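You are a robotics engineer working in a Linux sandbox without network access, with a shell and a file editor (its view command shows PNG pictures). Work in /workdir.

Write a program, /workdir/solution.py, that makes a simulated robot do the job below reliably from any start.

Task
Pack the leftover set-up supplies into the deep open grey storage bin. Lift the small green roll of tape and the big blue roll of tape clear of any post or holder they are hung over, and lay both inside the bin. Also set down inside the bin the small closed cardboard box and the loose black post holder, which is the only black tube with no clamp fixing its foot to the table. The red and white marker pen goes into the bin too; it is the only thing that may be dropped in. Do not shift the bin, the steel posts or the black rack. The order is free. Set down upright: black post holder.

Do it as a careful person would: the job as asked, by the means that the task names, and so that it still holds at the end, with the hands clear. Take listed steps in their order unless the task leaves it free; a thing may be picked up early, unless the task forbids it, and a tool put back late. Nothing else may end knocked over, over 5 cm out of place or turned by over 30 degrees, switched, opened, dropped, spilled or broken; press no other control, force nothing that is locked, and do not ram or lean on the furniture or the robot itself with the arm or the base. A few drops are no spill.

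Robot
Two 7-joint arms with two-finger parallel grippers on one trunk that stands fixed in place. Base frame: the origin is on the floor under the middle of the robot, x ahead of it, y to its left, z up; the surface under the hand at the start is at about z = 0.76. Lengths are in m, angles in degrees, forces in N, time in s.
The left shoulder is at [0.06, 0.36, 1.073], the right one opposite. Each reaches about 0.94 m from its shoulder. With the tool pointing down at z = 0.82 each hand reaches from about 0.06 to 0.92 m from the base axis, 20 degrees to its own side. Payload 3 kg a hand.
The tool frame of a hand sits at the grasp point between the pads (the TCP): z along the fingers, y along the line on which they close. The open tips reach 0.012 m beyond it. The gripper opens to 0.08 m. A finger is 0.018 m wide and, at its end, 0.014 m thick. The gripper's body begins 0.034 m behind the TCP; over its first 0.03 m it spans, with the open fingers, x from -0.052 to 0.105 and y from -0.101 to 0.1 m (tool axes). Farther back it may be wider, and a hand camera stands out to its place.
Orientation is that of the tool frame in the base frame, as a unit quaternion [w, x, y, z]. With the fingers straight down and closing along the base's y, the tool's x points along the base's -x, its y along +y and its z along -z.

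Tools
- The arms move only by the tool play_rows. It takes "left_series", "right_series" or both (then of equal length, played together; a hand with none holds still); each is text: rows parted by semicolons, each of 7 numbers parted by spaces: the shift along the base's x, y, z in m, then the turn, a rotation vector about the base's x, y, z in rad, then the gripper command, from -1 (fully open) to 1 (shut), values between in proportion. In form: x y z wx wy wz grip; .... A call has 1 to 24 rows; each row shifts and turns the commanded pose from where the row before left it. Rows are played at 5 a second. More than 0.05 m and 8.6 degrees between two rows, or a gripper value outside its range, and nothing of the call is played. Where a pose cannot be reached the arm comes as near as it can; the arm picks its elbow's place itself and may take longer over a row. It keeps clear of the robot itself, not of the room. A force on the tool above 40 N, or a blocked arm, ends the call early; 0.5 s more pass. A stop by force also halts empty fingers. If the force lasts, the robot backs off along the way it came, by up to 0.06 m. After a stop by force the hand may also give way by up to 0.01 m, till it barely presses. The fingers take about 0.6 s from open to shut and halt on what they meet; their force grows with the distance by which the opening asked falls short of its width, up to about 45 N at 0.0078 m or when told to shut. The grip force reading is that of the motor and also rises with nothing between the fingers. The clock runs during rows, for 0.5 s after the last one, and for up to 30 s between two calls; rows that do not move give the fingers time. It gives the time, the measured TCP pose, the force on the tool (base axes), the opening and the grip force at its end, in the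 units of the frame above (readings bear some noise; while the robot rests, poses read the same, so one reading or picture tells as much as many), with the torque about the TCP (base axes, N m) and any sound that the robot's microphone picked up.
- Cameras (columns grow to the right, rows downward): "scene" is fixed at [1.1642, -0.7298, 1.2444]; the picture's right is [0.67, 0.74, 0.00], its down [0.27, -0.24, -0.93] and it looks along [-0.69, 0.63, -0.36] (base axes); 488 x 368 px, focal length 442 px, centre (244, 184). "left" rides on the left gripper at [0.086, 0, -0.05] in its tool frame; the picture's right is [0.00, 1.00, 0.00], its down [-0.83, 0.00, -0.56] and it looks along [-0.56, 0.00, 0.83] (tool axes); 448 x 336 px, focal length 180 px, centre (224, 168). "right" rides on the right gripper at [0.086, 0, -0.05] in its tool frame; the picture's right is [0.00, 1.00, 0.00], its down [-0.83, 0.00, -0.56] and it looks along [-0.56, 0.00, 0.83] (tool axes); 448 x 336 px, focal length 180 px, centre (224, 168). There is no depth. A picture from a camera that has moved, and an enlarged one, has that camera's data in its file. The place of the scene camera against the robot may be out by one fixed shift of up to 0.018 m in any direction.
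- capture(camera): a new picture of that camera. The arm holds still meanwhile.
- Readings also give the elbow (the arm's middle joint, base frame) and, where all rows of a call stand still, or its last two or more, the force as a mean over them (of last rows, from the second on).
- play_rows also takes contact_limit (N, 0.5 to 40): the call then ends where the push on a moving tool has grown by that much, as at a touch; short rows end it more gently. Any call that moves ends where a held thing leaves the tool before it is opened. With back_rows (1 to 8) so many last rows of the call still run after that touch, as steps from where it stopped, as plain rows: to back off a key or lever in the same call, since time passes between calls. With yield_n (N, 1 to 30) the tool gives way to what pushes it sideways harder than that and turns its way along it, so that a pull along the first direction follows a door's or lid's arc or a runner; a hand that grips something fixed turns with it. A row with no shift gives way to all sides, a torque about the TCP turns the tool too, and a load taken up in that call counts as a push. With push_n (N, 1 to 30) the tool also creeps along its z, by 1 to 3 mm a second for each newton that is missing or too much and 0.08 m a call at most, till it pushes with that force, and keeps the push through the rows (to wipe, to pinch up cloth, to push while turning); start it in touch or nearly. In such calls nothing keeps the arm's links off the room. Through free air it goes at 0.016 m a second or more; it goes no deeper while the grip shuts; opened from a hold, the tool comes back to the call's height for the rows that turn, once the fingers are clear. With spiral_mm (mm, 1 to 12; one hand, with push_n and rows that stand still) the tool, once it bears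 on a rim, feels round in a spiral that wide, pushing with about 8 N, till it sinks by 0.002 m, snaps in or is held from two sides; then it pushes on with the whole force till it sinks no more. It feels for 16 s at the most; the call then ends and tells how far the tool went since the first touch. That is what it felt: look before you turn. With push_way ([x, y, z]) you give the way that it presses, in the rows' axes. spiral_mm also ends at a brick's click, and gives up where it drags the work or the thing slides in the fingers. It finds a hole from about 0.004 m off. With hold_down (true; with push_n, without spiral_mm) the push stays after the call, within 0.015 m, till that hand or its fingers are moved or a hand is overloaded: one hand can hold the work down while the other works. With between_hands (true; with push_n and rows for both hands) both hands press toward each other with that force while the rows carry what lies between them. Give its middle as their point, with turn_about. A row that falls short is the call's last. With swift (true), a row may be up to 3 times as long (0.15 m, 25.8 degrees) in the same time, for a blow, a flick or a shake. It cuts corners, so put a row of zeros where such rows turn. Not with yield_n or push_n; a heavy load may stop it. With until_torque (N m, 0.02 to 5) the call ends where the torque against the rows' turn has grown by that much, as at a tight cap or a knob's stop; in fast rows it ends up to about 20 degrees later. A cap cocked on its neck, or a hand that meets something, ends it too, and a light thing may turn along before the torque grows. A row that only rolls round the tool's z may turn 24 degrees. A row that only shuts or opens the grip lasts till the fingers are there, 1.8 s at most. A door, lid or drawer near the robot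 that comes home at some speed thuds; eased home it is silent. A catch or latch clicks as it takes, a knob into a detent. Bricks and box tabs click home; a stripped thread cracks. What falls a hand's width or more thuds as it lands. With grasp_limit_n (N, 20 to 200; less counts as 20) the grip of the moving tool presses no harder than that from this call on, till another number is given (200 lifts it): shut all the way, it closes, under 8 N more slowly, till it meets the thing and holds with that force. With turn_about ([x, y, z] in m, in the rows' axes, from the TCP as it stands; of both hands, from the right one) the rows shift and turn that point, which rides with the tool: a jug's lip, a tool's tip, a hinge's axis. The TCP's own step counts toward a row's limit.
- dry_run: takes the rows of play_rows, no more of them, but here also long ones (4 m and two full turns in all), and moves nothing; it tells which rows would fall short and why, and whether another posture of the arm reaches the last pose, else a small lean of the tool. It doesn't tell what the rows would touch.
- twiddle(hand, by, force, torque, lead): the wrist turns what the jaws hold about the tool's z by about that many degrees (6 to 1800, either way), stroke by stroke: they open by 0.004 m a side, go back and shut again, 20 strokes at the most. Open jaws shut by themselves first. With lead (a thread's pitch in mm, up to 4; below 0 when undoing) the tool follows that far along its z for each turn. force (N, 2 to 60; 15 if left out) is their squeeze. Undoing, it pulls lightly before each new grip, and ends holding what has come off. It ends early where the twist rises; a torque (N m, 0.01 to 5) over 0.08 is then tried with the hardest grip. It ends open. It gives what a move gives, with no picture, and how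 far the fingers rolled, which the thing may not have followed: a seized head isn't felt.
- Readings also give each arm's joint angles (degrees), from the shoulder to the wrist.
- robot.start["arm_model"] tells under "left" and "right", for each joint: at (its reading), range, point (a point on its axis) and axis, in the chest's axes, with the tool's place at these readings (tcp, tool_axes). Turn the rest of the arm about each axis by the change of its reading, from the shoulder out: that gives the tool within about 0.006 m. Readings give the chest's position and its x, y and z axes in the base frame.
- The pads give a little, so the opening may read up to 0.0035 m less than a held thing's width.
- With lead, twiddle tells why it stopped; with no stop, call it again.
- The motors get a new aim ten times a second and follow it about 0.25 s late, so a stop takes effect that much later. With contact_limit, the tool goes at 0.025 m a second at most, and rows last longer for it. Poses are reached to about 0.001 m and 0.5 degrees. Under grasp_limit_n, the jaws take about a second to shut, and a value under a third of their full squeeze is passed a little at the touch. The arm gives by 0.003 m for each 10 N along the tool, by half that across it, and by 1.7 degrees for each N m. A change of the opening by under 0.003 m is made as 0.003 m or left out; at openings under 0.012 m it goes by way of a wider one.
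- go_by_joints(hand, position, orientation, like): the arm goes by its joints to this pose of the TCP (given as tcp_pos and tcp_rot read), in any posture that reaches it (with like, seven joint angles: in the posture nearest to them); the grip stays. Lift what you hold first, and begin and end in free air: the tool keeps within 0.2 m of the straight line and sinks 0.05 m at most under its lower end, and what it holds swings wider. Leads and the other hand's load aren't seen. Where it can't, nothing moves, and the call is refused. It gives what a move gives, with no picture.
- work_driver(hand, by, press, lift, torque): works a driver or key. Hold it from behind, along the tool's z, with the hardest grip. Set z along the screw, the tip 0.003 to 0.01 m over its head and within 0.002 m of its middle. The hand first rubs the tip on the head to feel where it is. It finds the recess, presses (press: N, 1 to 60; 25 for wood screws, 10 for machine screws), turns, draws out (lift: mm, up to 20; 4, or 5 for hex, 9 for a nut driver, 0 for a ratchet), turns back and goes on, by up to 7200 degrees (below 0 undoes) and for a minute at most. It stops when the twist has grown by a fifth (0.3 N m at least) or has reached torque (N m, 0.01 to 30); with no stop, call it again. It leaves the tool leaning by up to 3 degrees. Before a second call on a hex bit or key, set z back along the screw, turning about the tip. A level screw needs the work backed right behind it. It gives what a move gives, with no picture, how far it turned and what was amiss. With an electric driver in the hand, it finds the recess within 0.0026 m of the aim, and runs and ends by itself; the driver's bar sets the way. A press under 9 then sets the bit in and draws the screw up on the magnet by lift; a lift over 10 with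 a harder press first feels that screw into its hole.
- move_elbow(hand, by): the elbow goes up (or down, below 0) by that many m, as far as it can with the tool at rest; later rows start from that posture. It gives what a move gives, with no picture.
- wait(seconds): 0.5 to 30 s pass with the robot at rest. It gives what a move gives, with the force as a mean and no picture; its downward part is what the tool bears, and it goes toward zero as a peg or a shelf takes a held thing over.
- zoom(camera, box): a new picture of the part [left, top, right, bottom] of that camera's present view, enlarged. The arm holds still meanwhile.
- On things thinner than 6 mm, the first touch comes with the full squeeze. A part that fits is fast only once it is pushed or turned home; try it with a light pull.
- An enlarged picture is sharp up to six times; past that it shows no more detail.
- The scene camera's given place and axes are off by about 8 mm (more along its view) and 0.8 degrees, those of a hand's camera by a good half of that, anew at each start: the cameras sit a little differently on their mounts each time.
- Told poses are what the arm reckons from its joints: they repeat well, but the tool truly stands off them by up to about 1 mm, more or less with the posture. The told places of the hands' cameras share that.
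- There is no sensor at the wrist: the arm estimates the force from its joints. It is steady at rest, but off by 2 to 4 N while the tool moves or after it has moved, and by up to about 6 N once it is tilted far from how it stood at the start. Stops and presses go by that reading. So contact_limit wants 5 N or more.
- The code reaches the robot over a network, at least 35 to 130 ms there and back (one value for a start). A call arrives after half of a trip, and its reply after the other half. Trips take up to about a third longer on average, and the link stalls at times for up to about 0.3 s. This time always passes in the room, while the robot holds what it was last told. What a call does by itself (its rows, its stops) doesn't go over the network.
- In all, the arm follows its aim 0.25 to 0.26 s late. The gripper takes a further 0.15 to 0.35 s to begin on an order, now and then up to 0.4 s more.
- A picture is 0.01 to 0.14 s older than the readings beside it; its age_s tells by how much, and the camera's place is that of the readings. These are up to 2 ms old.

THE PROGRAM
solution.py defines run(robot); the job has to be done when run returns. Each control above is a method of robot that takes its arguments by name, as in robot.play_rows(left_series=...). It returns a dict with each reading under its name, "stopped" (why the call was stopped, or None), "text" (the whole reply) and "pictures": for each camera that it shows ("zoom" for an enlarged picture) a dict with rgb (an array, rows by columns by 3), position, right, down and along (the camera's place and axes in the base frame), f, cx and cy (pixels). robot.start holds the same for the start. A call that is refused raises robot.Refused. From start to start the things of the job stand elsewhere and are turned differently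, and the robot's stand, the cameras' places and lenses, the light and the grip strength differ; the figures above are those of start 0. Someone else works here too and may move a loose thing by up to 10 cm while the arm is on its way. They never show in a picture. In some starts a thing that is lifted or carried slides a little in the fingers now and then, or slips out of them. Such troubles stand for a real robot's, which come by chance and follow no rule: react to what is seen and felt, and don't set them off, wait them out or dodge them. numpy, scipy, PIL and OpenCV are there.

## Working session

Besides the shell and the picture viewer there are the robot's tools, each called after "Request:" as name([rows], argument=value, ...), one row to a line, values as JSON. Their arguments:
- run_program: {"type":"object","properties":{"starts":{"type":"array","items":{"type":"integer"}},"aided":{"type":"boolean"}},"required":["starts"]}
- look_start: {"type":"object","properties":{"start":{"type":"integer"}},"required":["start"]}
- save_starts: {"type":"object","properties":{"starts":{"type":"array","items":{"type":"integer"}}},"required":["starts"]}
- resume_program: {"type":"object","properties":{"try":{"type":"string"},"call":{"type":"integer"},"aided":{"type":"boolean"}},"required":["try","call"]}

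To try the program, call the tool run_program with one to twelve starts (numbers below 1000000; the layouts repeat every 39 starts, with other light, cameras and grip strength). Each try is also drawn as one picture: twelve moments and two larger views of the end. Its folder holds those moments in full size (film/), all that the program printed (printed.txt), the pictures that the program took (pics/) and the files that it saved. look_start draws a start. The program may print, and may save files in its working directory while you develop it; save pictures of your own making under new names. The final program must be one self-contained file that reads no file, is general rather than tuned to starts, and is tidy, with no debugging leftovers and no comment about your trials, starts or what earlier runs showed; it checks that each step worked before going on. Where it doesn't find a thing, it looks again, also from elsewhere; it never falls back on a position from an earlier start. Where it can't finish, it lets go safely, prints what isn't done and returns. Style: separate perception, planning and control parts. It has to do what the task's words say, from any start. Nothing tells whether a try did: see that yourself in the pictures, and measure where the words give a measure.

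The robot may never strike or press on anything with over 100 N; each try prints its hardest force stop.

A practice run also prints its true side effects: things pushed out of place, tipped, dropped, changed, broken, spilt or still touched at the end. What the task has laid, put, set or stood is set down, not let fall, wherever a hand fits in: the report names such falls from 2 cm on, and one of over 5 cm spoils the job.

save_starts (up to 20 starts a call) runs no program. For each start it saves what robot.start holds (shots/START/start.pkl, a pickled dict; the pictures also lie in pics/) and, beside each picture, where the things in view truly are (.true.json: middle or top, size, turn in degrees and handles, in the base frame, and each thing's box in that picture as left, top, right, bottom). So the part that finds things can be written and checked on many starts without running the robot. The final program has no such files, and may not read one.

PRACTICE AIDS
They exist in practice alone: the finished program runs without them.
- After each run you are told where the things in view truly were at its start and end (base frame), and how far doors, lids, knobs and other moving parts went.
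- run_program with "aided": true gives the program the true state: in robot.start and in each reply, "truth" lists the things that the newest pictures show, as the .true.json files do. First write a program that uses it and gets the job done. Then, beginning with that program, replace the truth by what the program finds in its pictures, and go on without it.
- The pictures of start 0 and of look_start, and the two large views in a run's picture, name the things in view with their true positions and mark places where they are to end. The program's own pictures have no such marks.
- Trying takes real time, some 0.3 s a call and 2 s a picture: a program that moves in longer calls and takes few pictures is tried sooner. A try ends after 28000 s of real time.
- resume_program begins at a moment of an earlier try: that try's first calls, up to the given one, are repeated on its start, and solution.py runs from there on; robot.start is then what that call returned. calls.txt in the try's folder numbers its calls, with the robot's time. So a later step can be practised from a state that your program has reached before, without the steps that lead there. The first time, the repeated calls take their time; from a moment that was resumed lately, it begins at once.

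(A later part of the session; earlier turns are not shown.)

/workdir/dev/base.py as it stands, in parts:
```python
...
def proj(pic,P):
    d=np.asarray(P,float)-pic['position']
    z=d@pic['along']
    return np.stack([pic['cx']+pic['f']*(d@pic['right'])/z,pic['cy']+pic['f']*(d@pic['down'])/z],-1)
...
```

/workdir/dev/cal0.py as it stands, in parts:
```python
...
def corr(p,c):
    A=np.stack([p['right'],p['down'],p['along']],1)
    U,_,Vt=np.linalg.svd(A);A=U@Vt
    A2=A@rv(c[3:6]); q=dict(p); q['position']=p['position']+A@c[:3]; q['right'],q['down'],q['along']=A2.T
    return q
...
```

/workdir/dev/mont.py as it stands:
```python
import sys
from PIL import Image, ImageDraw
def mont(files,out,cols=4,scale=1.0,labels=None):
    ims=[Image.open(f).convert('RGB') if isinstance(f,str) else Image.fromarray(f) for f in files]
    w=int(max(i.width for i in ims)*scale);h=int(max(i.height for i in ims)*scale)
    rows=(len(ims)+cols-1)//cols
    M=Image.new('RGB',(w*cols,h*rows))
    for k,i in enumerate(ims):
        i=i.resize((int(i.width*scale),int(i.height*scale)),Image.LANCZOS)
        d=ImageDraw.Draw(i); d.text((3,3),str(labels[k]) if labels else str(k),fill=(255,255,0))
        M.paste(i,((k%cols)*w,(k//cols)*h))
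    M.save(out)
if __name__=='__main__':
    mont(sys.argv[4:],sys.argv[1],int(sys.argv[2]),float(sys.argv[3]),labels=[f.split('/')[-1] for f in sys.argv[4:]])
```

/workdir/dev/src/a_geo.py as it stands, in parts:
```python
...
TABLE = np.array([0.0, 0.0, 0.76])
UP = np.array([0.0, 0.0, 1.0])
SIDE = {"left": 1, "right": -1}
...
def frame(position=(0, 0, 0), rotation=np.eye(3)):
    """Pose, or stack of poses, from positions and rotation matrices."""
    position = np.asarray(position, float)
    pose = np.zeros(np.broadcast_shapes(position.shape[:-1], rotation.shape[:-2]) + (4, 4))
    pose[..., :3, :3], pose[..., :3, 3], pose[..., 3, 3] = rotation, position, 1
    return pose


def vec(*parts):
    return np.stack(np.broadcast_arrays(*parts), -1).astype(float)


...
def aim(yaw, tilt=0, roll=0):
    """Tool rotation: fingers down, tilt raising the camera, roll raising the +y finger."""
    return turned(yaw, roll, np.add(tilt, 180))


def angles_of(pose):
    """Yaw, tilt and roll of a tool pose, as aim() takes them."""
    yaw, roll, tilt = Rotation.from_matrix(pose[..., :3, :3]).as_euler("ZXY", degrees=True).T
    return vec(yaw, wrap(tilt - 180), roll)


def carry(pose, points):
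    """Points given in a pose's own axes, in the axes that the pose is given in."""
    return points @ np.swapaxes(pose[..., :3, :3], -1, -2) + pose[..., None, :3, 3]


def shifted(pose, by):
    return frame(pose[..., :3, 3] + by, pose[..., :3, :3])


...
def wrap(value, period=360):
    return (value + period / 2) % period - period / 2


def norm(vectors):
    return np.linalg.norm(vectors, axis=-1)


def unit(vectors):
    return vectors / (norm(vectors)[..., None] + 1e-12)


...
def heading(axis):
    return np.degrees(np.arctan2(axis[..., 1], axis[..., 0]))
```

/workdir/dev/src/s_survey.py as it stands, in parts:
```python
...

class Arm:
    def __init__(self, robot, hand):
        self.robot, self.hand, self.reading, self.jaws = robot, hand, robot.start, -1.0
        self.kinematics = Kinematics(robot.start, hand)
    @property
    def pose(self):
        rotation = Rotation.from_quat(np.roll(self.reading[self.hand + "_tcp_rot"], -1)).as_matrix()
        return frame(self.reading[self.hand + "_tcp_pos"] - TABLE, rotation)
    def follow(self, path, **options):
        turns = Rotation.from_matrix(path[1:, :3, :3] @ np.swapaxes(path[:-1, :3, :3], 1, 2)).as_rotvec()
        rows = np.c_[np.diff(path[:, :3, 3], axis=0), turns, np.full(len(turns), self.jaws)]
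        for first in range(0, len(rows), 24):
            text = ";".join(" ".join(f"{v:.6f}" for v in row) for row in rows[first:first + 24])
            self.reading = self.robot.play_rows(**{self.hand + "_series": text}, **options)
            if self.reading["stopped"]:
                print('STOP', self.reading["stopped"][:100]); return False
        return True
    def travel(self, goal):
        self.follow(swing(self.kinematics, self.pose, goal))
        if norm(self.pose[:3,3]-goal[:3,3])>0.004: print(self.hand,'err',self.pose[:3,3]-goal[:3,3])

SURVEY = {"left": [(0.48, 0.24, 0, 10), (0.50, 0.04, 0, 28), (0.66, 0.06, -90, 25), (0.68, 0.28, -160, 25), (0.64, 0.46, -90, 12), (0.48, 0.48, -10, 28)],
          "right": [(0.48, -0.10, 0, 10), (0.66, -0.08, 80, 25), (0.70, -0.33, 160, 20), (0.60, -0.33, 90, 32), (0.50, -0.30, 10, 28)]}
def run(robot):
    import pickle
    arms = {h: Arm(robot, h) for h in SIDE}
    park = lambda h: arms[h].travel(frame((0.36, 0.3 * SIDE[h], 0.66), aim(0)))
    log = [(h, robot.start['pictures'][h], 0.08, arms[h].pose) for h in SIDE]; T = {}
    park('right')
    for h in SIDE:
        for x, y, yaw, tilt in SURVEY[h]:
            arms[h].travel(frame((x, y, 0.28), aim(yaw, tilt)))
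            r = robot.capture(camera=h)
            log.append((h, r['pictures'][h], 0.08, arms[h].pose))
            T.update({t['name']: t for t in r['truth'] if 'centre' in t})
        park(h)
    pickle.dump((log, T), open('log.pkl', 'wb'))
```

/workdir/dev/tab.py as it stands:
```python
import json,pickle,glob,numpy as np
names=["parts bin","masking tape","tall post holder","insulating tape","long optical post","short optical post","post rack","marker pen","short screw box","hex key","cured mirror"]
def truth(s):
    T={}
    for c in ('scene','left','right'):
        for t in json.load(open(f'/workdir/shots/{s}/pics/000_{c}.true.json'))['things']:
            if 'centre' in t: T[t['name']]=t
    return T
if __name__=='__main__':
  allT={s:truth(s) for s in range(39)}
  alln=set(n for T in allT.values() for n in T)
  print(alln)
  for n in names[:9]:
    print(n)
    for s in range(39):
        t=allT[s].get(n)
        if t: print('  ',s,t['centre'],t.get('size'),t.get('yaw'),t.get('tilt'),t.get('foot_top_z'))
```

View /workdir/dev/v/a.png

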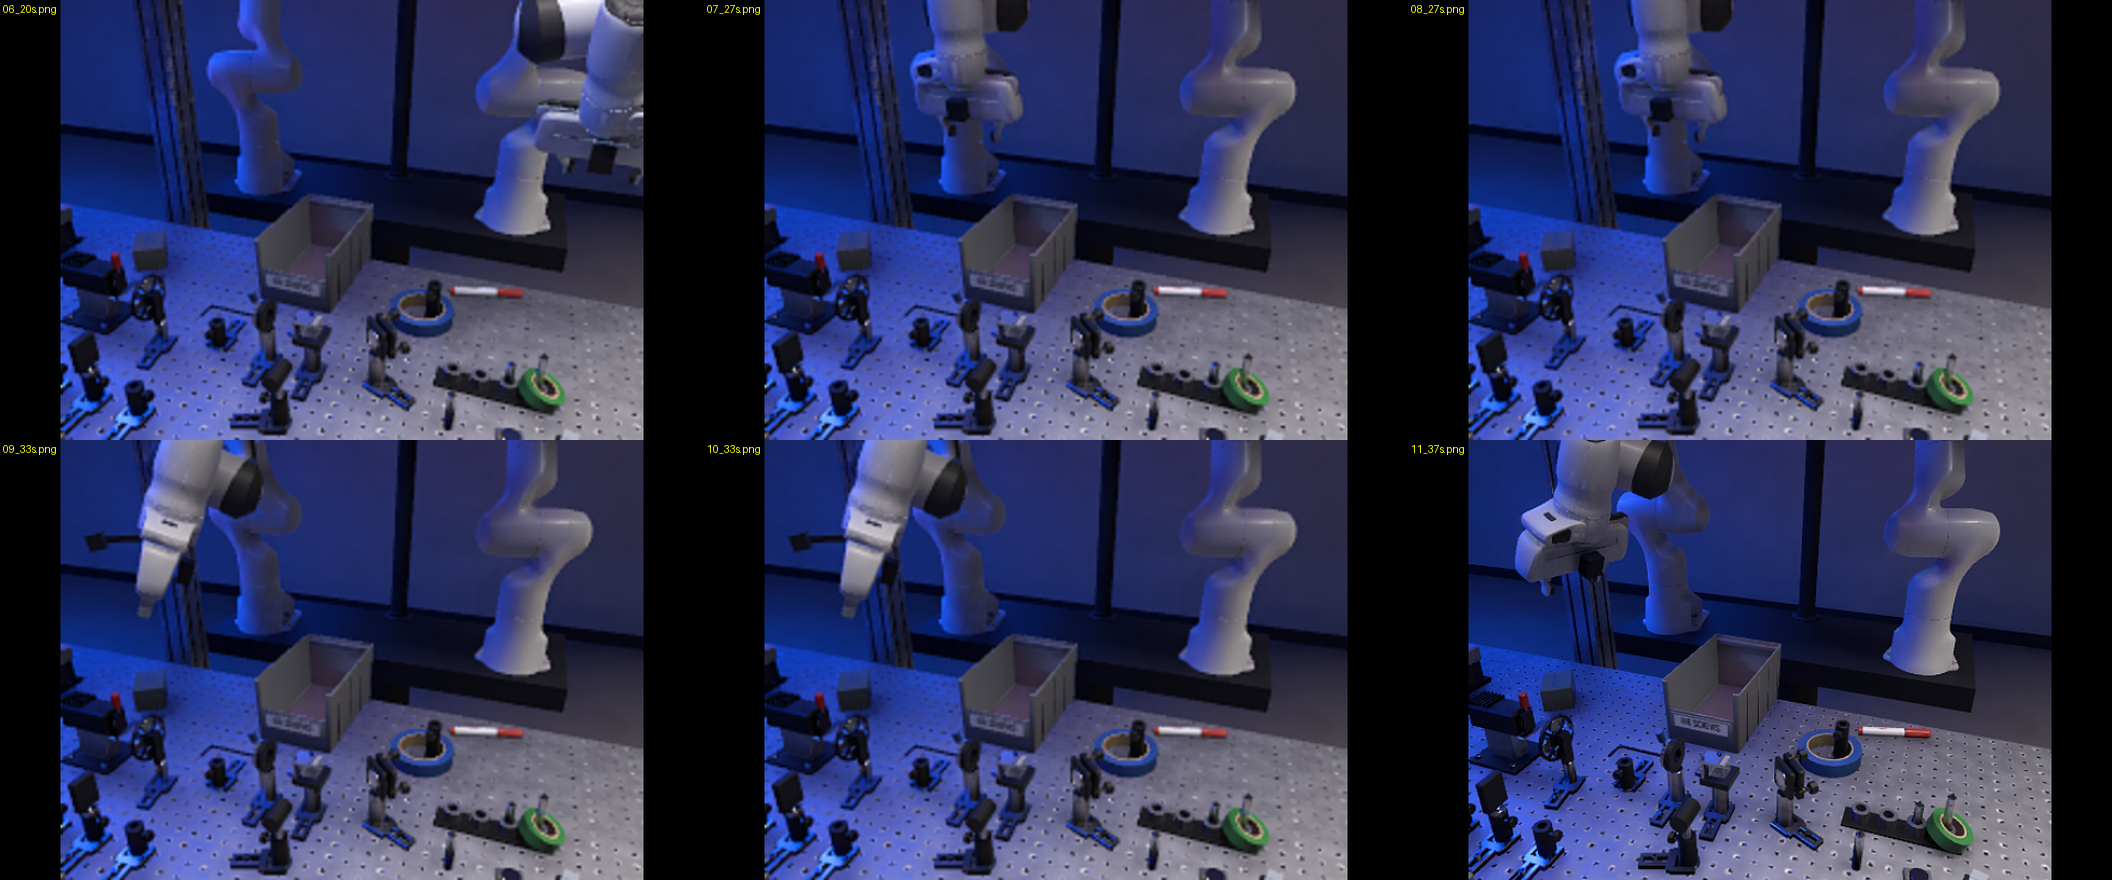

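```bash
cd /workdir/dev; cat > src/s_e6.py <<'E'
import pickle
def fk(model,q):
    T=np.eye(4); pts=[]
    for a,p,d in zip(np.array(model['axis']),np.array(model['point']),np.radians(np.array(q)-model['at'])):
        pts.append((carry(T,p[None])[0],T[:3,:3]@a)); R=Rotation.from_rotvec(unit(a)*d).as_matrix(); T=T@frame(p-R@p,R)
    return T@frame(model['tcp'],np.array(model['tool_axes']).T),pts
def ik(model,goal,q,q3):
    goal=shifted(goal,TABLE-[0,0,1.073])
    def res(q):
        T,_=fk(model,q); return np.r_[(T[:3,3]-goal[:3,3])*10,Rotation.from_matrix(T[:3,:3]@goal[:3,:3].T).as_rotvec(),(q[2]-q3)*0.001]
    return least_squares(res,np.array(q,float)).x
def run(robot):
    a=Arm(robot,'right'); m=robot.start['arm_model']['right']; log=[]
    def rep(t): print(t,np.round(a.reading['right_joint angles']).astype(int),a.reading['right_elbow'],np.round(a.pose[:3,3],3),a.reading['time_s']); log.append((t,a.reading['right_joint angles'],a.pose))
    Arm(robot,'left').travel(frame((0.36,0.3,0.66),aim(0))); rep('start')
    a.travel(frame((0.36,-0.3,0.66),aim(0))); rep('park')
    for x,y,yaw,tilt in SURVEY['right']:
        a.travel(frame((x,y,0.28),aim(yaw,tilt))); rep('row')
    for k in range(2):
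        a.follow(np.stack([a.pose]*12)); rep('still')
    for (x,y,yaw,tilt),q3 in zip(SURVEY['right'],(0,0,-30,-30,-45)):
        g=frame((x,y,0.28),aim(yaw,tilt)); q=ik(m,g,[10,10,0,100,0,60,-yaw],q3); print('   want',np.round(q).astype(int))
        a.reading=robot.go_by_joints(hand='right',position=list(g[:3,3]+TABLE),orientation=list(np.roll(Rotation.from_matrix(g[:3,:3]).as_quat(),1)),like=list(q)); rep('joints')
    print(a.reading['text'][:300])
    a.follow(np.stack([a.pose]*12)); rep('still')
    a.travel(shifted(a.pose,[0,0,-0.1])); rep('down')
    a.travel(shifted(a.pose,[0,0,0.1])); rep('up')
    a.travel(frame((0.5,-0.3,0.28),aim(60,10))); rep('turn')
    a.reading=robot.move_elbow(hand='right',by=0.05); rep('elbow up'); print(a.reading['text'][:200])
    a.reading=robot.move_elbow(hand='right',by=-0.03); rep('elbow down'); print(a.reading['text'][:200])
    pickle.dump((log,m),open('log.pkl','wb'))
E
cat src/a_geo.py src/kin.py src/s_survey.py src/s_e6.py > ../solution.py
```

```text
(no output)
```

Request:
run_program(starts=[0], aided=true)

```text
start 0: the program ran to its end; ended at 52 s after 20 calls; force stops 0; side effects: none; picture: runs/009_start0/film.png
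truly, at the start (base frame, m): masking tape middle [0.57, 0.033, 0.772], turned -90.0 degrees; parts bin top [0.524, -0.217, 0.764], turned 83.0 degrees; short screw box middle [0.673, -0.514, 0.785], turned -178.0 degrees; insulating tape middle [0.71, 0.235, 0.784], turned -90.0 degrees; tall post holder middle [0.565, 0.05, 0.795], turned -90.0 degrees; marker pen middle [0.618, 0.269, 0.769], turned 62.0 degrees; parts bin middle [0.524, -0.217, 0.822], turned 83.0 degrees; upper mirror knob middle [0.717, 0.018, 0.862], turned to 0.0 degrees (shut 0.0, open 120.0); long optical post middle [0.71, 0.229, 0.803], turned -90.0 degrees; waveplate lever middle [0.764, -0.178, 0.854], turned to -0.0 degrees (shut 0.0, open 46.0); short optical post middle [0.71, 0.19, 0.791], turned -90.0 degrees; lower mirror knob middle [0.741, 0.042, 0.828], turned to 0.0 degrees (shut 0.0, open 120.0); hex key middle [0.685, -0.29, 0.762], turned -90.0 degrees; cured mirror middle [0.683, -0.15, 0.768], turned -98.0 degrees; post rack middle [0.71, 0.17, 0.773], turned -90.0 degrees; beam shutter middle [0.76, -0.442, 0.865], slid to 0.0 (shut 0.0, open 0.025)
truly, at the end (base frame, m): masking tape middle [0.57, 0.033, 0.772], turned -90.0 degrees; parts bin top [0.524, -0.217, 0.764], turned 83.0 degrees; short screw box middle [0.673, -0.514, 0.785], turned -178.0 degrees; insulating tape middle [0.71, 0.235, 0.784], turned -90.0 degrees; tall post holder middle [0.565, 0.05, 0.795], turned -90.0 degrees; marker pen middle [0.618, 0.269, 0.769], turned 62.0 degrees; parts bin middle [0.524, -0.217, 0.822], turned 83.0 degrees; hex key middle [0.685, -0.29, 0.762], turned -90.0 degrees; beam shutter middle [0.76, -0.442, 0.865], slid to 0.0 (shut 0.0, open 0.025); waveplate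 lever middle [0.764, -0.178, 0.854], turned to -0.0 degrees (shut 0.0, open 46.0); filter wheel middle [0.784, -0.368, 0.845], turned to 0.0 degrees (shut 0.0, open 270.0); cured mirror middle [0.683, -0.15, 0.768], turned -98.0 degrees; upper mirror knob middle [0.717, 0.018, 0.862], turned to 0.0 degrees (shut 0.0, open 120.0)
truly, parts that move: upper mirror knob turns from 0 (shut) to 120 (open) degrees: 0 at the start, 0 to 0 on the way, 0 at the end; waveplate lever turns from 0 (shut) to 46 (open) degrees: -0 at the start, -0 to -0 on the way, -0 at the end; lower mirror knob turns from 0 (shut) to 120 (open) degrees: 0 at the start, 0 to 0 on the way, 0 at the end; beam shutter slides from 0 (shut) to 25 (open) mm: 0 at the start, 0 to 0 on the way, 0 at the end; filter wheel turns from 0 (shut) to 270 (open) degrees: 0 at the start, 0 to 0 on the way, 0 at the end; laser key switch turns from 0 (shut) to 90 (open) degrees: 0 at the start, 0 to 0 on the way, 0 at the end
301  0.66 ] 6.1
row [ 11  -2  19 124   6  67  27] [0.1182, -0.3213, 1.3919] [ 0.48  -0.099  0.28 ] 9.8
row [ 17  34  20  74 -28  92 -41] [0.2849, -0.2629, 1.29] [ 0.66  -0.08   0.281] 13.2
row [ -18   11   22  116  -20   37 -142] [0.197, -0.371, 1.3689] [ 0.7   -0.329  0.279] 16.4
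row [ -7   5  20 119 -35  69 -60] [0.1671, -0.3438, 1.381] [ 0.599 -0.33   0.281] 19.5
row [ -7   2  16 119  -1  88  -1] [0.1511, -0.349, 1.3859] [ 0.501 -0.301  0.279] 22.5
still [ -7   2  16 119  -1  88  -1] [0.152, -0.3489, 1.386] [ 0.501 -0.301  0.279] 25.3
still [ -7   2  16 119  -1  88  -1] [0.152, -0.3489, 1.386] [ 0.501 -0.301  0.279] 28.1
   want [ 30  -2   0 125   5  67  28]
joints [ 29  -2   2 124   5  67  28] [0.12, -0.3249, 1.3921] [ 0.481 -0.1    0.28 ] 30.1
   want [ 31  33   0  75 -19  89 -46]
joints [ 29  33   2  74 -20  90 -46] [0.27, -0.2391, 1.2922] [ 0.661 -0.08   0.28 ] 32.7
   want [  33   11  -30  117   -4   35 -153]
joints [  29   11  -26  117   -5   36 -152] [0.1932, -0.3269, 1.3688] [ 0.7  -0.33  0.28] 36.0
   want [ 42   5 -30 119 -31  67 -63]
joints [ 42   6 -30 119 -31  67 -63] [0.1629, -0.3232, 1.3809] [ 0.6  -0.33  0.28] 39.0
   want [ 53   2 -45 119   0  88  -3]
joints [ 39   1 -31 119   0  87  -2] [0.148, -0.3439, 1.3872] [ 0.5  -0.3   0.28] 41.2
time_s: 41.2
left_tcp_pos: [0.3603, 0.3002, 1.4193]
left_tcp_rot: [0.0, 0.0, 1.0, 0.0]
left_force: [0.9, -0.3, 0.8]
left_ft_torque: [0.16, -0.05, -0.25]
left_finger_gap: 0.08
left_gripper_force: 0.0
left_joint angles: [9.3, -31.1, 1.1, 95.5, 0.6, 115.6, 10.5]
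left_elbow: [-0.0319, 0.3728, 1.3862]
ri
still [ 39   1 -31 119   0  87  -2] [0.148, -0.3439, 1.3872] [ 0.5  -0.3   0.28] 44.1
down [ 37  10 -30 125   4  74  -5] [0.1859, -0.316, 1.371] [ 0.5  -0.3   0.18] 45.5
up [ 37   1 -29 119   0  87  -2] [0.148, -0.3441, 1.387] [ 0.5  -0.3   0.28] 46.9
turn [ 42 -14 -30 135 -16  65 -39] [0.0829, -0.3951, 1.3971] [ 0.5   -0.299  0.28 ] 49.6
elbow up [ 42 -14 -30 135 -16  65 -39] [0.0829, -0.3951, 1.3971] [ 0.5  -0.3   0.28] 50.5
time_s: 50.5
left_tcp_pos: [0.3602, 0.3001, 1.4193]
left_tcp_rot: [0.0, 0.0, 1.0, 0.0]
left_force: [1.3, 1.2, -0.8]
left_ft_torque: [-0.08, 0.03, -0.09]
left_finger_gap: 0.08
left_gripper_force: 0.0
l
elbow down [ 78 -27 -63 134 -33  72 -26] [0.11, -0.484, 1.3711] [ 0.5  -0.3   0.28] 52.2
time_s: 52.2
left_tcp_pos: [0.3602, 0.3002, 1.4193]
left_tcp_rot: [0.0, 0.0, 1.0, 0.0]
left_force: [-0.7, 0.7, -0.8]
left_ft_torque: [-0.05, -0.15, 0.12]
left_finger_gap: 0.08
left_gripper_force: 0.0
```

```bash
cd /workdir/dev; cat > p1.py <<'E'
from cal0 import *
from tab import truth
from mont import mont
import sys
x0,x1,y0,y1=map(float,sys.argv[1:5])
def draw(p,m,sc=2):
    im=cv2.resize((255*(p['rgb']/255.)**0.55).astype(np.uint8),None,fx=sc,fy=sc,interpolation=cv2.INTER_CUBIC)
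    for x,y,c in ((x0,y0,(255,0,0)),(x0,y1,(0,255,0)),(x1,y0,(255,255,0)),(x1,y1,(255,255,255))):
        P=np.array([[x+m[0],y+m[1],z] for z in np.arange(0.7,1.5,0.02)]); ok=(P-p['position'])@p['along']>0.05
        for u in proj(p,P[ok]): cv2.circle(im,tuple(np.int32(u*sc)),1,c,-1)
    return im
out=[];lab=[]
for s in range(39):
    p=pickle.load(open(f'../shots/{s}/start.pkl','rb'))['pictures']['scene']; m=truth(s)['masking tape']['centre']
    u=proj(p,np.array([[x1+m[0],y1+m[1],0.9]]))[0]
    if 70<u[0]<420 and 0<u[1]<360:
        im=draw(p,m); c=int(u[0]*2); out.append(im[:500,max(0,c-140):c+140]); lab.append(f"{s} {np.round(p['position'][:2]-m[:2],2)}")
L=pickle.load(open('../runs/007_start10/log.pkl','rb')); cl,cr=pickle.load(open('cal10.pkl','rb'))
out=out[:11]; lab=lab[:11]
for i,c in ((0,240),(1,400),(2,400)): out.append(draw(corr(L[i],cr),(0.62,0.183))[:500,c-140:c+140]); lab.append(i)
mont(out,'v/a.png',7,1,lab)
E
python p1.py -0.36 -0.29 -0.75 -0.68
```

```text
(no output)
```

View /workdir/dev/v/a.png

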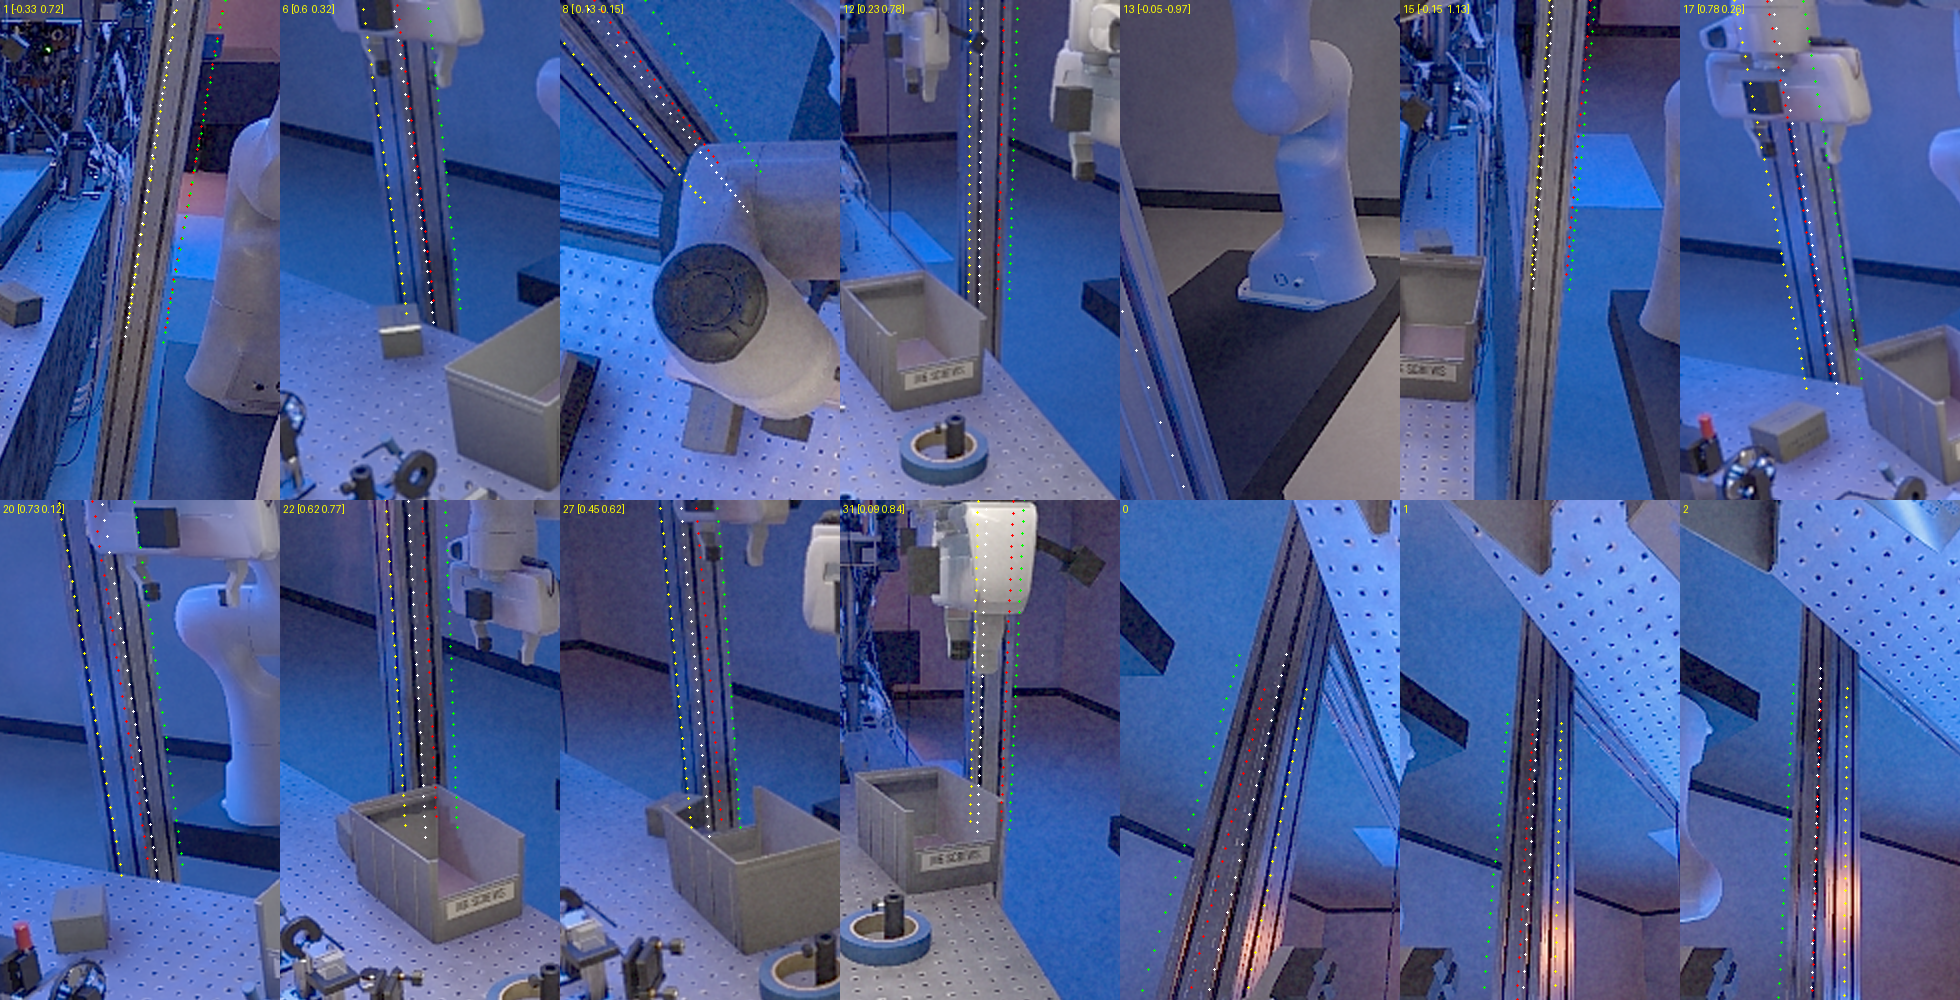

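```bash
cd /workdir/dev
cat > src/kin.py <<'E'
class Kinematics:
    """One arm with its elbow up, and on the right swung inward, away from the frame's pillar."""

    def __init__(self, start, hand):
        self.model = model = {key: np.array(value) for key, value in start["arm_model"][hand].items()}
        self.side, self.swivel = SIDE[hand], {"left": 0.0, "right": 30.0}[hand]
        self.points = points = model["point"] + start["chest position"] - TABLE
        self.tool = frame(model["tcp"] + start["chest position"] - TABLE, model["tool_axes"].T)
        self.shoulder = points[1]
        self.upper, self.fore = norm(points[3] - points[1]), norm(points[5] - points[3])
        self.crook = np.arccos(abs(model["axis"][4] @ unit(points[5] - points[3])))
        to_tool = self.tool[:3, 3] - points[5]
        self.length = abs(to_tool @ model["axis"][6])
        self.offset = np.sqrt(to_tool @ to_tool - self.length ** 2)
        self.roll_middle, self.roll_range = model["range"][6].mean(), np.ptp(model["range"][6]) / 2

    def posture(self, poses):
        """How the arm stands at each of these tool poses."""
        x, y, z, position = np.moveaxis(poses[..., :3, :], -1, 0)
        flange = position - self.length * z - self.shoulder
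        forearm, swivel = unit(flange * (1, 1, 0)), np.radians(self.swivel)
        for _ in range(8):
            outward = unit(forearm - dot(forearm, z)[..., None] * z)
            wrist = flange - self.offset * outward
            span, along = norm(wrist)[..., None], unit(wrist)
            leftward = unit(np.cross(UP, along))
            across = np.cos(swivel) * np.cross(along, leftward) + np.sin(swivel) * leftward
            corner = np.arccos(np.clip((span ** 2 + self.fore ** 2 - self.upper ** 2) / (2 * span * self.fore), -1, 1))
            forearm = np.cos(corner + self.crook) * along - np.sin(corner + self.crook) * across
        roll = -self.side * heading(vec(-dot(outward, x), dot(outward, y)))
        return Posture(spare=self.upper + self.fore - span[..., 0],
                       bend=np.degrees(np.arccos(np.clip(dot(forearm, z), -1, 1))),
                       roll=wrap(roll - self.roll_middle), wrist=self.shoulder + wrist,
                       elbow=self.shoulder + wrist - self.fore * (np.cos(corner) * along - np.sin(corner) * across))

    def bearing(self, pose):
        return heading(pose[..., :3, 3] - self.shoulder)

    def joints(self, pose):
        """Joint angles for one tool pose."""
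        posture = self.posture(pose)
        seed = np.array([self.swivel - self.side * self.bearing(pose), 25, -self.swivel, 100, 0,
                         posture.bend, posture.roll + self.roll_middle])

        def misfit(angles):
            turns = unit(self.model["axis"]) * np.radians(angles - self.model["at"])[:, None]
            links = [np.eye(4)]
            for point, rotation in zip(self.points, Rotation.from_rotvec(turns).as_matrix()):
                links.append(links[-1] @ frame(point - rotation @ point, rotation))
            elbow = carry(links[3], self.points[3:4])[0]
            return np.r_[(links[7] @ self.tool - pose)[:3].ravel(), 0.3 * (elbow - posture.elbow), 2e-5 * (angles - seed)]

        return least_squares(misfit, seed, x_scale=30, max_nfev=40).x

    def route(self, start, goal):
        """Waypoints from start to goal, the hand turning the way that the last joint allows."""
        first, last = angles_of(start), angles_of(goal)
        turn = self.side * (self.posture(goal).roll - self.posture(start).roll) + self.bearing(goal) - self.bearing(start)
        last[0] = first[0] + turn + wrap(last[0] - first[0] - turn)
        count = int(max(norm(goal[:3, 3] - start[:3, 3]) / 0.22, abs(last[0] - first[0]) / 90)) + 2
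        path = frame(np.linspace(start[:3, 3], goal[:3, 3], count), aim(*np.linspace(first, last, count).T))
        shortfall = np.maximum(0.03 - self.posture(path).spare, 0)
        inward = unit((self.shoulder - path[:, :3, 3]) * (1, 1, 0))
        return [*shifted(path, inward * shortfall[:, None])[1:-1], goal]


@dataclass
class Posture:
    spare: np.ndarray
    bend: np.ndarray
    roll: np.ndarray
    wrist: np.ndarray
    elbow: np.ndarray
E
python - <<'E'
s=open('src/a_geo.py').read()
s=s.replace('''def unit(vectors):''','''def dot(first, second):
    return np.sum(first * second, -1)


def unit(vectors):''')
open('src/a_geo.py','w').write(s)
s=open('src/s_survey.py').read()
s=s[s.index('class Arm'):]
a=s.index('    def travel'); b=s.index('def run')
s=s[:a]+'''    def travel(self, goal):
        for w in self.kinematics.route(self.pose, goal):
            q=self.kinematics.joints(w)
            self.reading = self.robot.go_by_joints(hand=self.hand, position=list(w[:3, 3] + TABLE), orientation=list(np.roll(Rotation.from_matrix(w[:3, :3]).as_quat(), 1)), like=list(q))
            if self.reading['stopped'] or abs(q-self.reading[self.hand+'_joint angles']).max()>15: print(self.reading['stopped'],np.round(q),self.reading[self.hand+'_joint angles'])
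        if norm(self.pose[:3,3]-goal[:3,3])>0.004: print(self.hand,'err',self.pose[:3,3]-goal[:3,3])

SURVEY = {"left": [(0.48, 0.24, 0, 10), (0.50, 0.04, 0, 28), (0.66, 0.06, -80, 25), (0.68, 0.26, -160, 25), (0.64, 0.46, -80, 12), (0.48, 0.46, -10, 28)],
          "right": [(0.48, -0.08, 0, 10), (0.66, -0.08, 80, 25), (0.72, -0.28, 160, 20), (0.62, -0.32, 90, 32), (0.54, -0.28, 10, 28)]}
'''+s[b:].replace("frame((0.36, 0.3 * SIDE[h], 0.66), aim(0))","frame((0.38, 0.36 if h=='left' else -0.24, 0.68), aim(0))")
open('src/s_survey.py','w').write(s)
E
cat src/a_geo.py src/kin.py src/s_survey.py > ../solution.py; cp ../solution.py /tmp/k.py; cat >> /tmp/k.py <<'E'
import pickle,time
st=pickle.load(open('/workdir/shots/10/start.pkl','rb'))
for h in SIDE:
    K=Kinematics(st,h)
    for x,y,a,t in SURVEY[h]+[(0.38,-0.24,0,0),(0.43,-0.46,0,0),(0.57,-0.35,30,15)][:3*(h=='right')]:
        p=frame((x,y,0.68 if x==.38 else 0.28 if t and t!=15 else 0.04),aim(a,t)); t0=time.time(); P=K.posture(p); print(h,np.round(K.joints(p)),round(P.bend),round(P.roll-45),P.elbow.round(2),P.wrist.round(2),round(time.time()-t0,3))
E
python /tmp/k.py
```

```text
left [ 15. -11.  -0. 135.   3.  67.  14.] 67 14 [0.08 0.36 0.64] [0.43 0.26 0.5 ] 0.008
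left [ 31.  16.  -0. 101.  14.  88.  27.] 88 27 [0.2  0.28 0.6 ] [0.53 0.08 0.5 ] 0.006
left [ 32.  35.  -0.  71. -18.  91. -45.] 91 -45 [0.27 0.23 0.52] [0.6  0.02 0.49] 0.005
left [  11.    7.   -0.  121.  -24.   32. -131.] 32 -131 [0.18 0.34 0.62] [0.53 0.27 0.44] 0.005
left [ -7.   9.  -0. 112. -14.  61. -80.] 61 -80 [0.19 0.38 0.61] [0.56 0.42 0.49] 0.005
left [-10.  -2.   1. 123.  -9.  85. -16.] 85 -16 [0.13 0.37 0.63] [0.5  0.43 0.5 ] 0.005
right [119.  28. -95. 121.  32.  75.   9.] 75 9 [ 0.06 -0.2   0.6 ] [ 0.43 -0.09  0.5 ] 0.006
right [ 63.  41. -47.  76.   7.  87. -61.] 87 -61 [ 0.23 -0.16  0.51] [ 0.59 -0.02  0.49] 0.005
right [  69.   32.  -68.  110.   29.   42. -170.] 42 -170 [ 0.2  -0.21  0.57] [ 0.57 -0.24  0.44] 0.006
right [ 84.  29. -78. 116.  -4.  61. -82.] 61 -82 [ 0.16 -0.2   0.58] [ 0.53 -0.22  0.46] 0.006
right [ 77.  29. -78. 109.  21.  94. -20.] 94 -20 [ 0.18 -0.21  0.58] [ 0.56 -0.25  0.5 ] 0.006
right [-25. -28.  26.  85.  14. 120.   5.] 120 5 [ 0.   -0.29  0.63] [ 0.29 -0.25  0.89] 0.007
right [ 63.  33. -64. 152.  69.  32. -63.] 32 -63 [ 0.22 -0.21  0.56] [ 0.39 -0.38  0.25] 0.012
right [ 53.  41. -49. 123.  33.  48. -49.] 48 -49 [ 0.26 -0.2   0.52] [ 0.53 -0.29  0.25] 0.006
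```

Request:
run_program(starts=[59], aided=true)

```text
start 59: the program ran to its end; ended at 43 s after 30 calls; force stops 0; side effects: none; picture: runs/010_start59/film.png
truly, at the start (base frame, m): masking tape middle [0.57, 0.233, 0.772], turned -90.0 degrees; parts bin top [0.503, 0.008, 0.764], turned 89.0 degrees; short screw box middle [0.568, -0.347, 0.785], turned -144.0 degrees; insulating tape middle [0.71, 0.435, 0.784], turned -90.0 degrees; tall post holder middle [0.566, 0.25, 0.795], turned -90.0 degrees; marker pen middle [0.46, 0.334, 0.769], turned 105.0 degrees; parts bin middle [0.503, 0.008, 0.822], turned 89.0 degrees; beam shutter middle [0.76, -0.242, 0.865], slid to 0.0 (shut 0.0, open 0.025); upper mirror knob middle [0.717, 0.218, 0.862], turned to 0.0 degrees (shut 0.0, open 120.0); filter wheel middle [0.784, -0.168, 0.845], turned to 0.0 degrees (shut 0.0, open 270.0); lower mirror knob middle [0.741, 0.242, 0.828], turned to 0.0 degrees (shut 0.0, open 120.0); short optical post middle [0.71, 0.39, 0.791], turned -90.0 degrees; long optical post middle [0.71, 0.429, 0.803], turned -90.0 degrees; hex key middle [0.685, -0.09, 0.762], turned -90.0 degrees; waveplate lever middle [0.764, 0.021, 0.854], turned to -0.0 degrees (shut 0.0, open 46.0); post rack middle [0.71, 0.37, 0.773], turned -90.0 degrees
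truly, at the end (base frame, m): masking tape middle [0.57, 0.233, 0.772], turned -90.0 degrees; parts bin top [0.503, 0.008, 0.764], turned 89.0 degrees; short screw box middle [0.568, -0.347, 0.785], turned -144.0 degrees; insulating tape middle [0.71, 0.435, 0.784], turned -90.0 degrees; tall post holder middle [0.566, 0.25, 0.795], turned -90.0 degrees; marker pen middle [0.46, 0.334, 0.769], turned 105.0 degrees; parts bin middle [0.503, 0.008, 0.822], turned 89.0 degrees; beam shutter middle [0.76, -0.242, 0.865], slid to 0.0 (shut 0.0, open 0.025); filter wheel middle [0.784, -0.168, 0.845], turned to 0.0 degrees (shut 0.0, open 270.0); hex key middle [0.685, -0.09, 0.762], turned -90.0 degrees; waveplate lever middle [0.764, 0.021, 0.854], turned to -0.0 degrees (shut 0.0, open 46.0)
truly, parts that move: beam shutter slides from 0 (shut) to 25 (open) mm: 0 at the start, 0 to 0 on the way, 0 at the end; upper mirror knob turns from 0 (shut) to 120 (open) degrees: 0 at the start, 0 to 0 on the way, 0 at the end; filter wheel turns from 0 (shut) to 270 (open) degrees: 0 at the start, 0 to 0 on the way, 0 at the end; lower mirror knob turns from 0 (shut) to 120 (open) degrees: 0 at the start, 0 to 0 on the way, 0 at the end; waveplate lever turns from 0 (shut) to 46 (open) degrees: -0 at the start, -0 to -0 on the way, -0 at the end
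stopped (right hand): the arm was blocked; the commanded pose is now the measured one [-49. -28.  48. 109.  18. 105. -10.] [37.3, 8.9, -37.0, 109.0, 18.2, 96.6, -15.1]
stopped (right hand): the arm was blocked; the commanded pose is now the measured one [-25. -28.  26.  85.  14. 120.   5.] [37.5, 8.0, -37.0, 108.7, 18.0, 96.7, -14.9]
right err [ 0.1492 -0.0466 -0.3691]
```

```bash
cd /workdir/dev; python - <<'E'
s=open('src/kin.py').read()
s=s.replace('''        return least_squares(misfit, seed, x_scale=30, max_nfev=40).x''','''        low, high = self.model["range"].T.copy()
        if self.swivel:
            low[1] = 5
        return least_squares(misfit, np.clip(seed, low + 1, high - 1), bounds=(low, high), x_scale=30, max_nfev=60).x''')
open('src/kin.py','w').write(s)
s=open('src/s_survey.py').read()
s=s.replace("frame((0.38, 0.36 if h=='left' else -0.24, 0.68), aim(0))","frame((0.5, 0.4 if h=='left' else -0.22, 0.68), aim(0))")
open('src/s_survey.py','w').write(s)
E
cat src/a_geo.py src/kin.py src/s_survey.py > ../solution.py; cp ../solution.py /tmp/k.py; cat >> /tmp/k.py <<'E'
import pickle,time
st=pickle.load(open('/workdir/shots/10/start.pkl','rb'))
K=Kinematics(st,'right')
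for x,y,z in ((0.5,-0.22,0.68),(0.45,-0.2,0.5),(0.45,-0.2,0.3),(0.42,-0.2,0.22),(0.42,-0.4,0.22),(.45,.1,.22)):
    p=frame((x,y,z),aim(0)); P=K.posture(p); print(np.round(K.joints(p)),P.elbow.round(2))
Q=np.array([pickle.load(open(f'/workdir/shots/{s}/start.pkl','rb'))['right_joint angles']+pickle.load(open(f'/workdir/shots/{s}/start.pkl','rb'))['right_tcp_pos'] for s in range(39)])
print(Q.min(0),Q.max(0)); print(Q[[16,20,25,28,33]])
E
python /tmp/k.py
```

```text
[ 100.   16. -104.   62.   19.  121.    5.] [ 0.13 -0.28  0.62]
[ 151.   33. -143.  115.   19.   92.    4.] [-0.02 -0.26  0.61]
[ 147.   34. -129.  141.   29.   65.   -1.] [-0.02 -0.23  0.6 ]
[ 147.   34. -122.  152.   36.   54.   -3.] [-0.02 -0.23  0.6 ]
[ 125.   37. -130.  157.   35.   54.  -33.] [ 0.03 -0.2   0.6 ]
[109.  32. -66. 111.  34.  60.  27.] [ 0.07 -0.15  0.56]
[ -0.3    -32.7     -0.5     93.1     -1.7     64.1      2.1      0.4359
  -0.3407   1.0991] [ 2.1700e+01  1.5600e+01  1.0100e+01  1.3660e+02  3.2000e+00  8.0400e+01
  2.6600e+01  6.6820e-01 -1.1020e-01  1.2004e+00]
[[ 2.1700e+01  2.0000e-01  4.9000e+00  1.1170e+02  0.0000e+00  6.8100e+01
   2.6600e+01  5.5930e-01 -1.1020e-01  1.1151e+00]
 [ 1.7200e+01 -8.5000e+00  4.9000e+00  1.1140e+02  7.0000e-01  7.7100e+01
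   2.1800e+01  5.3670e-01 -1.6290e-01  1.1853e+00]
 [ 1.6100e+01  1.4100e+01  5.0000e-01  9.5400e+01 -1.0000e-01  7.0500e+01
   1.6600e+01  6.6820e-01 -1.7960e-01  1.1022e+00]
 [ 1.4800e+01 -4.5000e+00  5.1000e+00  1.1640e+02  4.0000e-01  6.8100e+01
   1.9800e+01  5.6060e-01 -1.7740e-01  1.1208e+00]
 [ 2.0500e+01 -1.1700e+01  6.4000e+00  1.1620e+02  1.4000e+00  7.5400e+01
   2.6500e+01  5.0100e-01 -1.2990e-01  1.1755e+00]]
```

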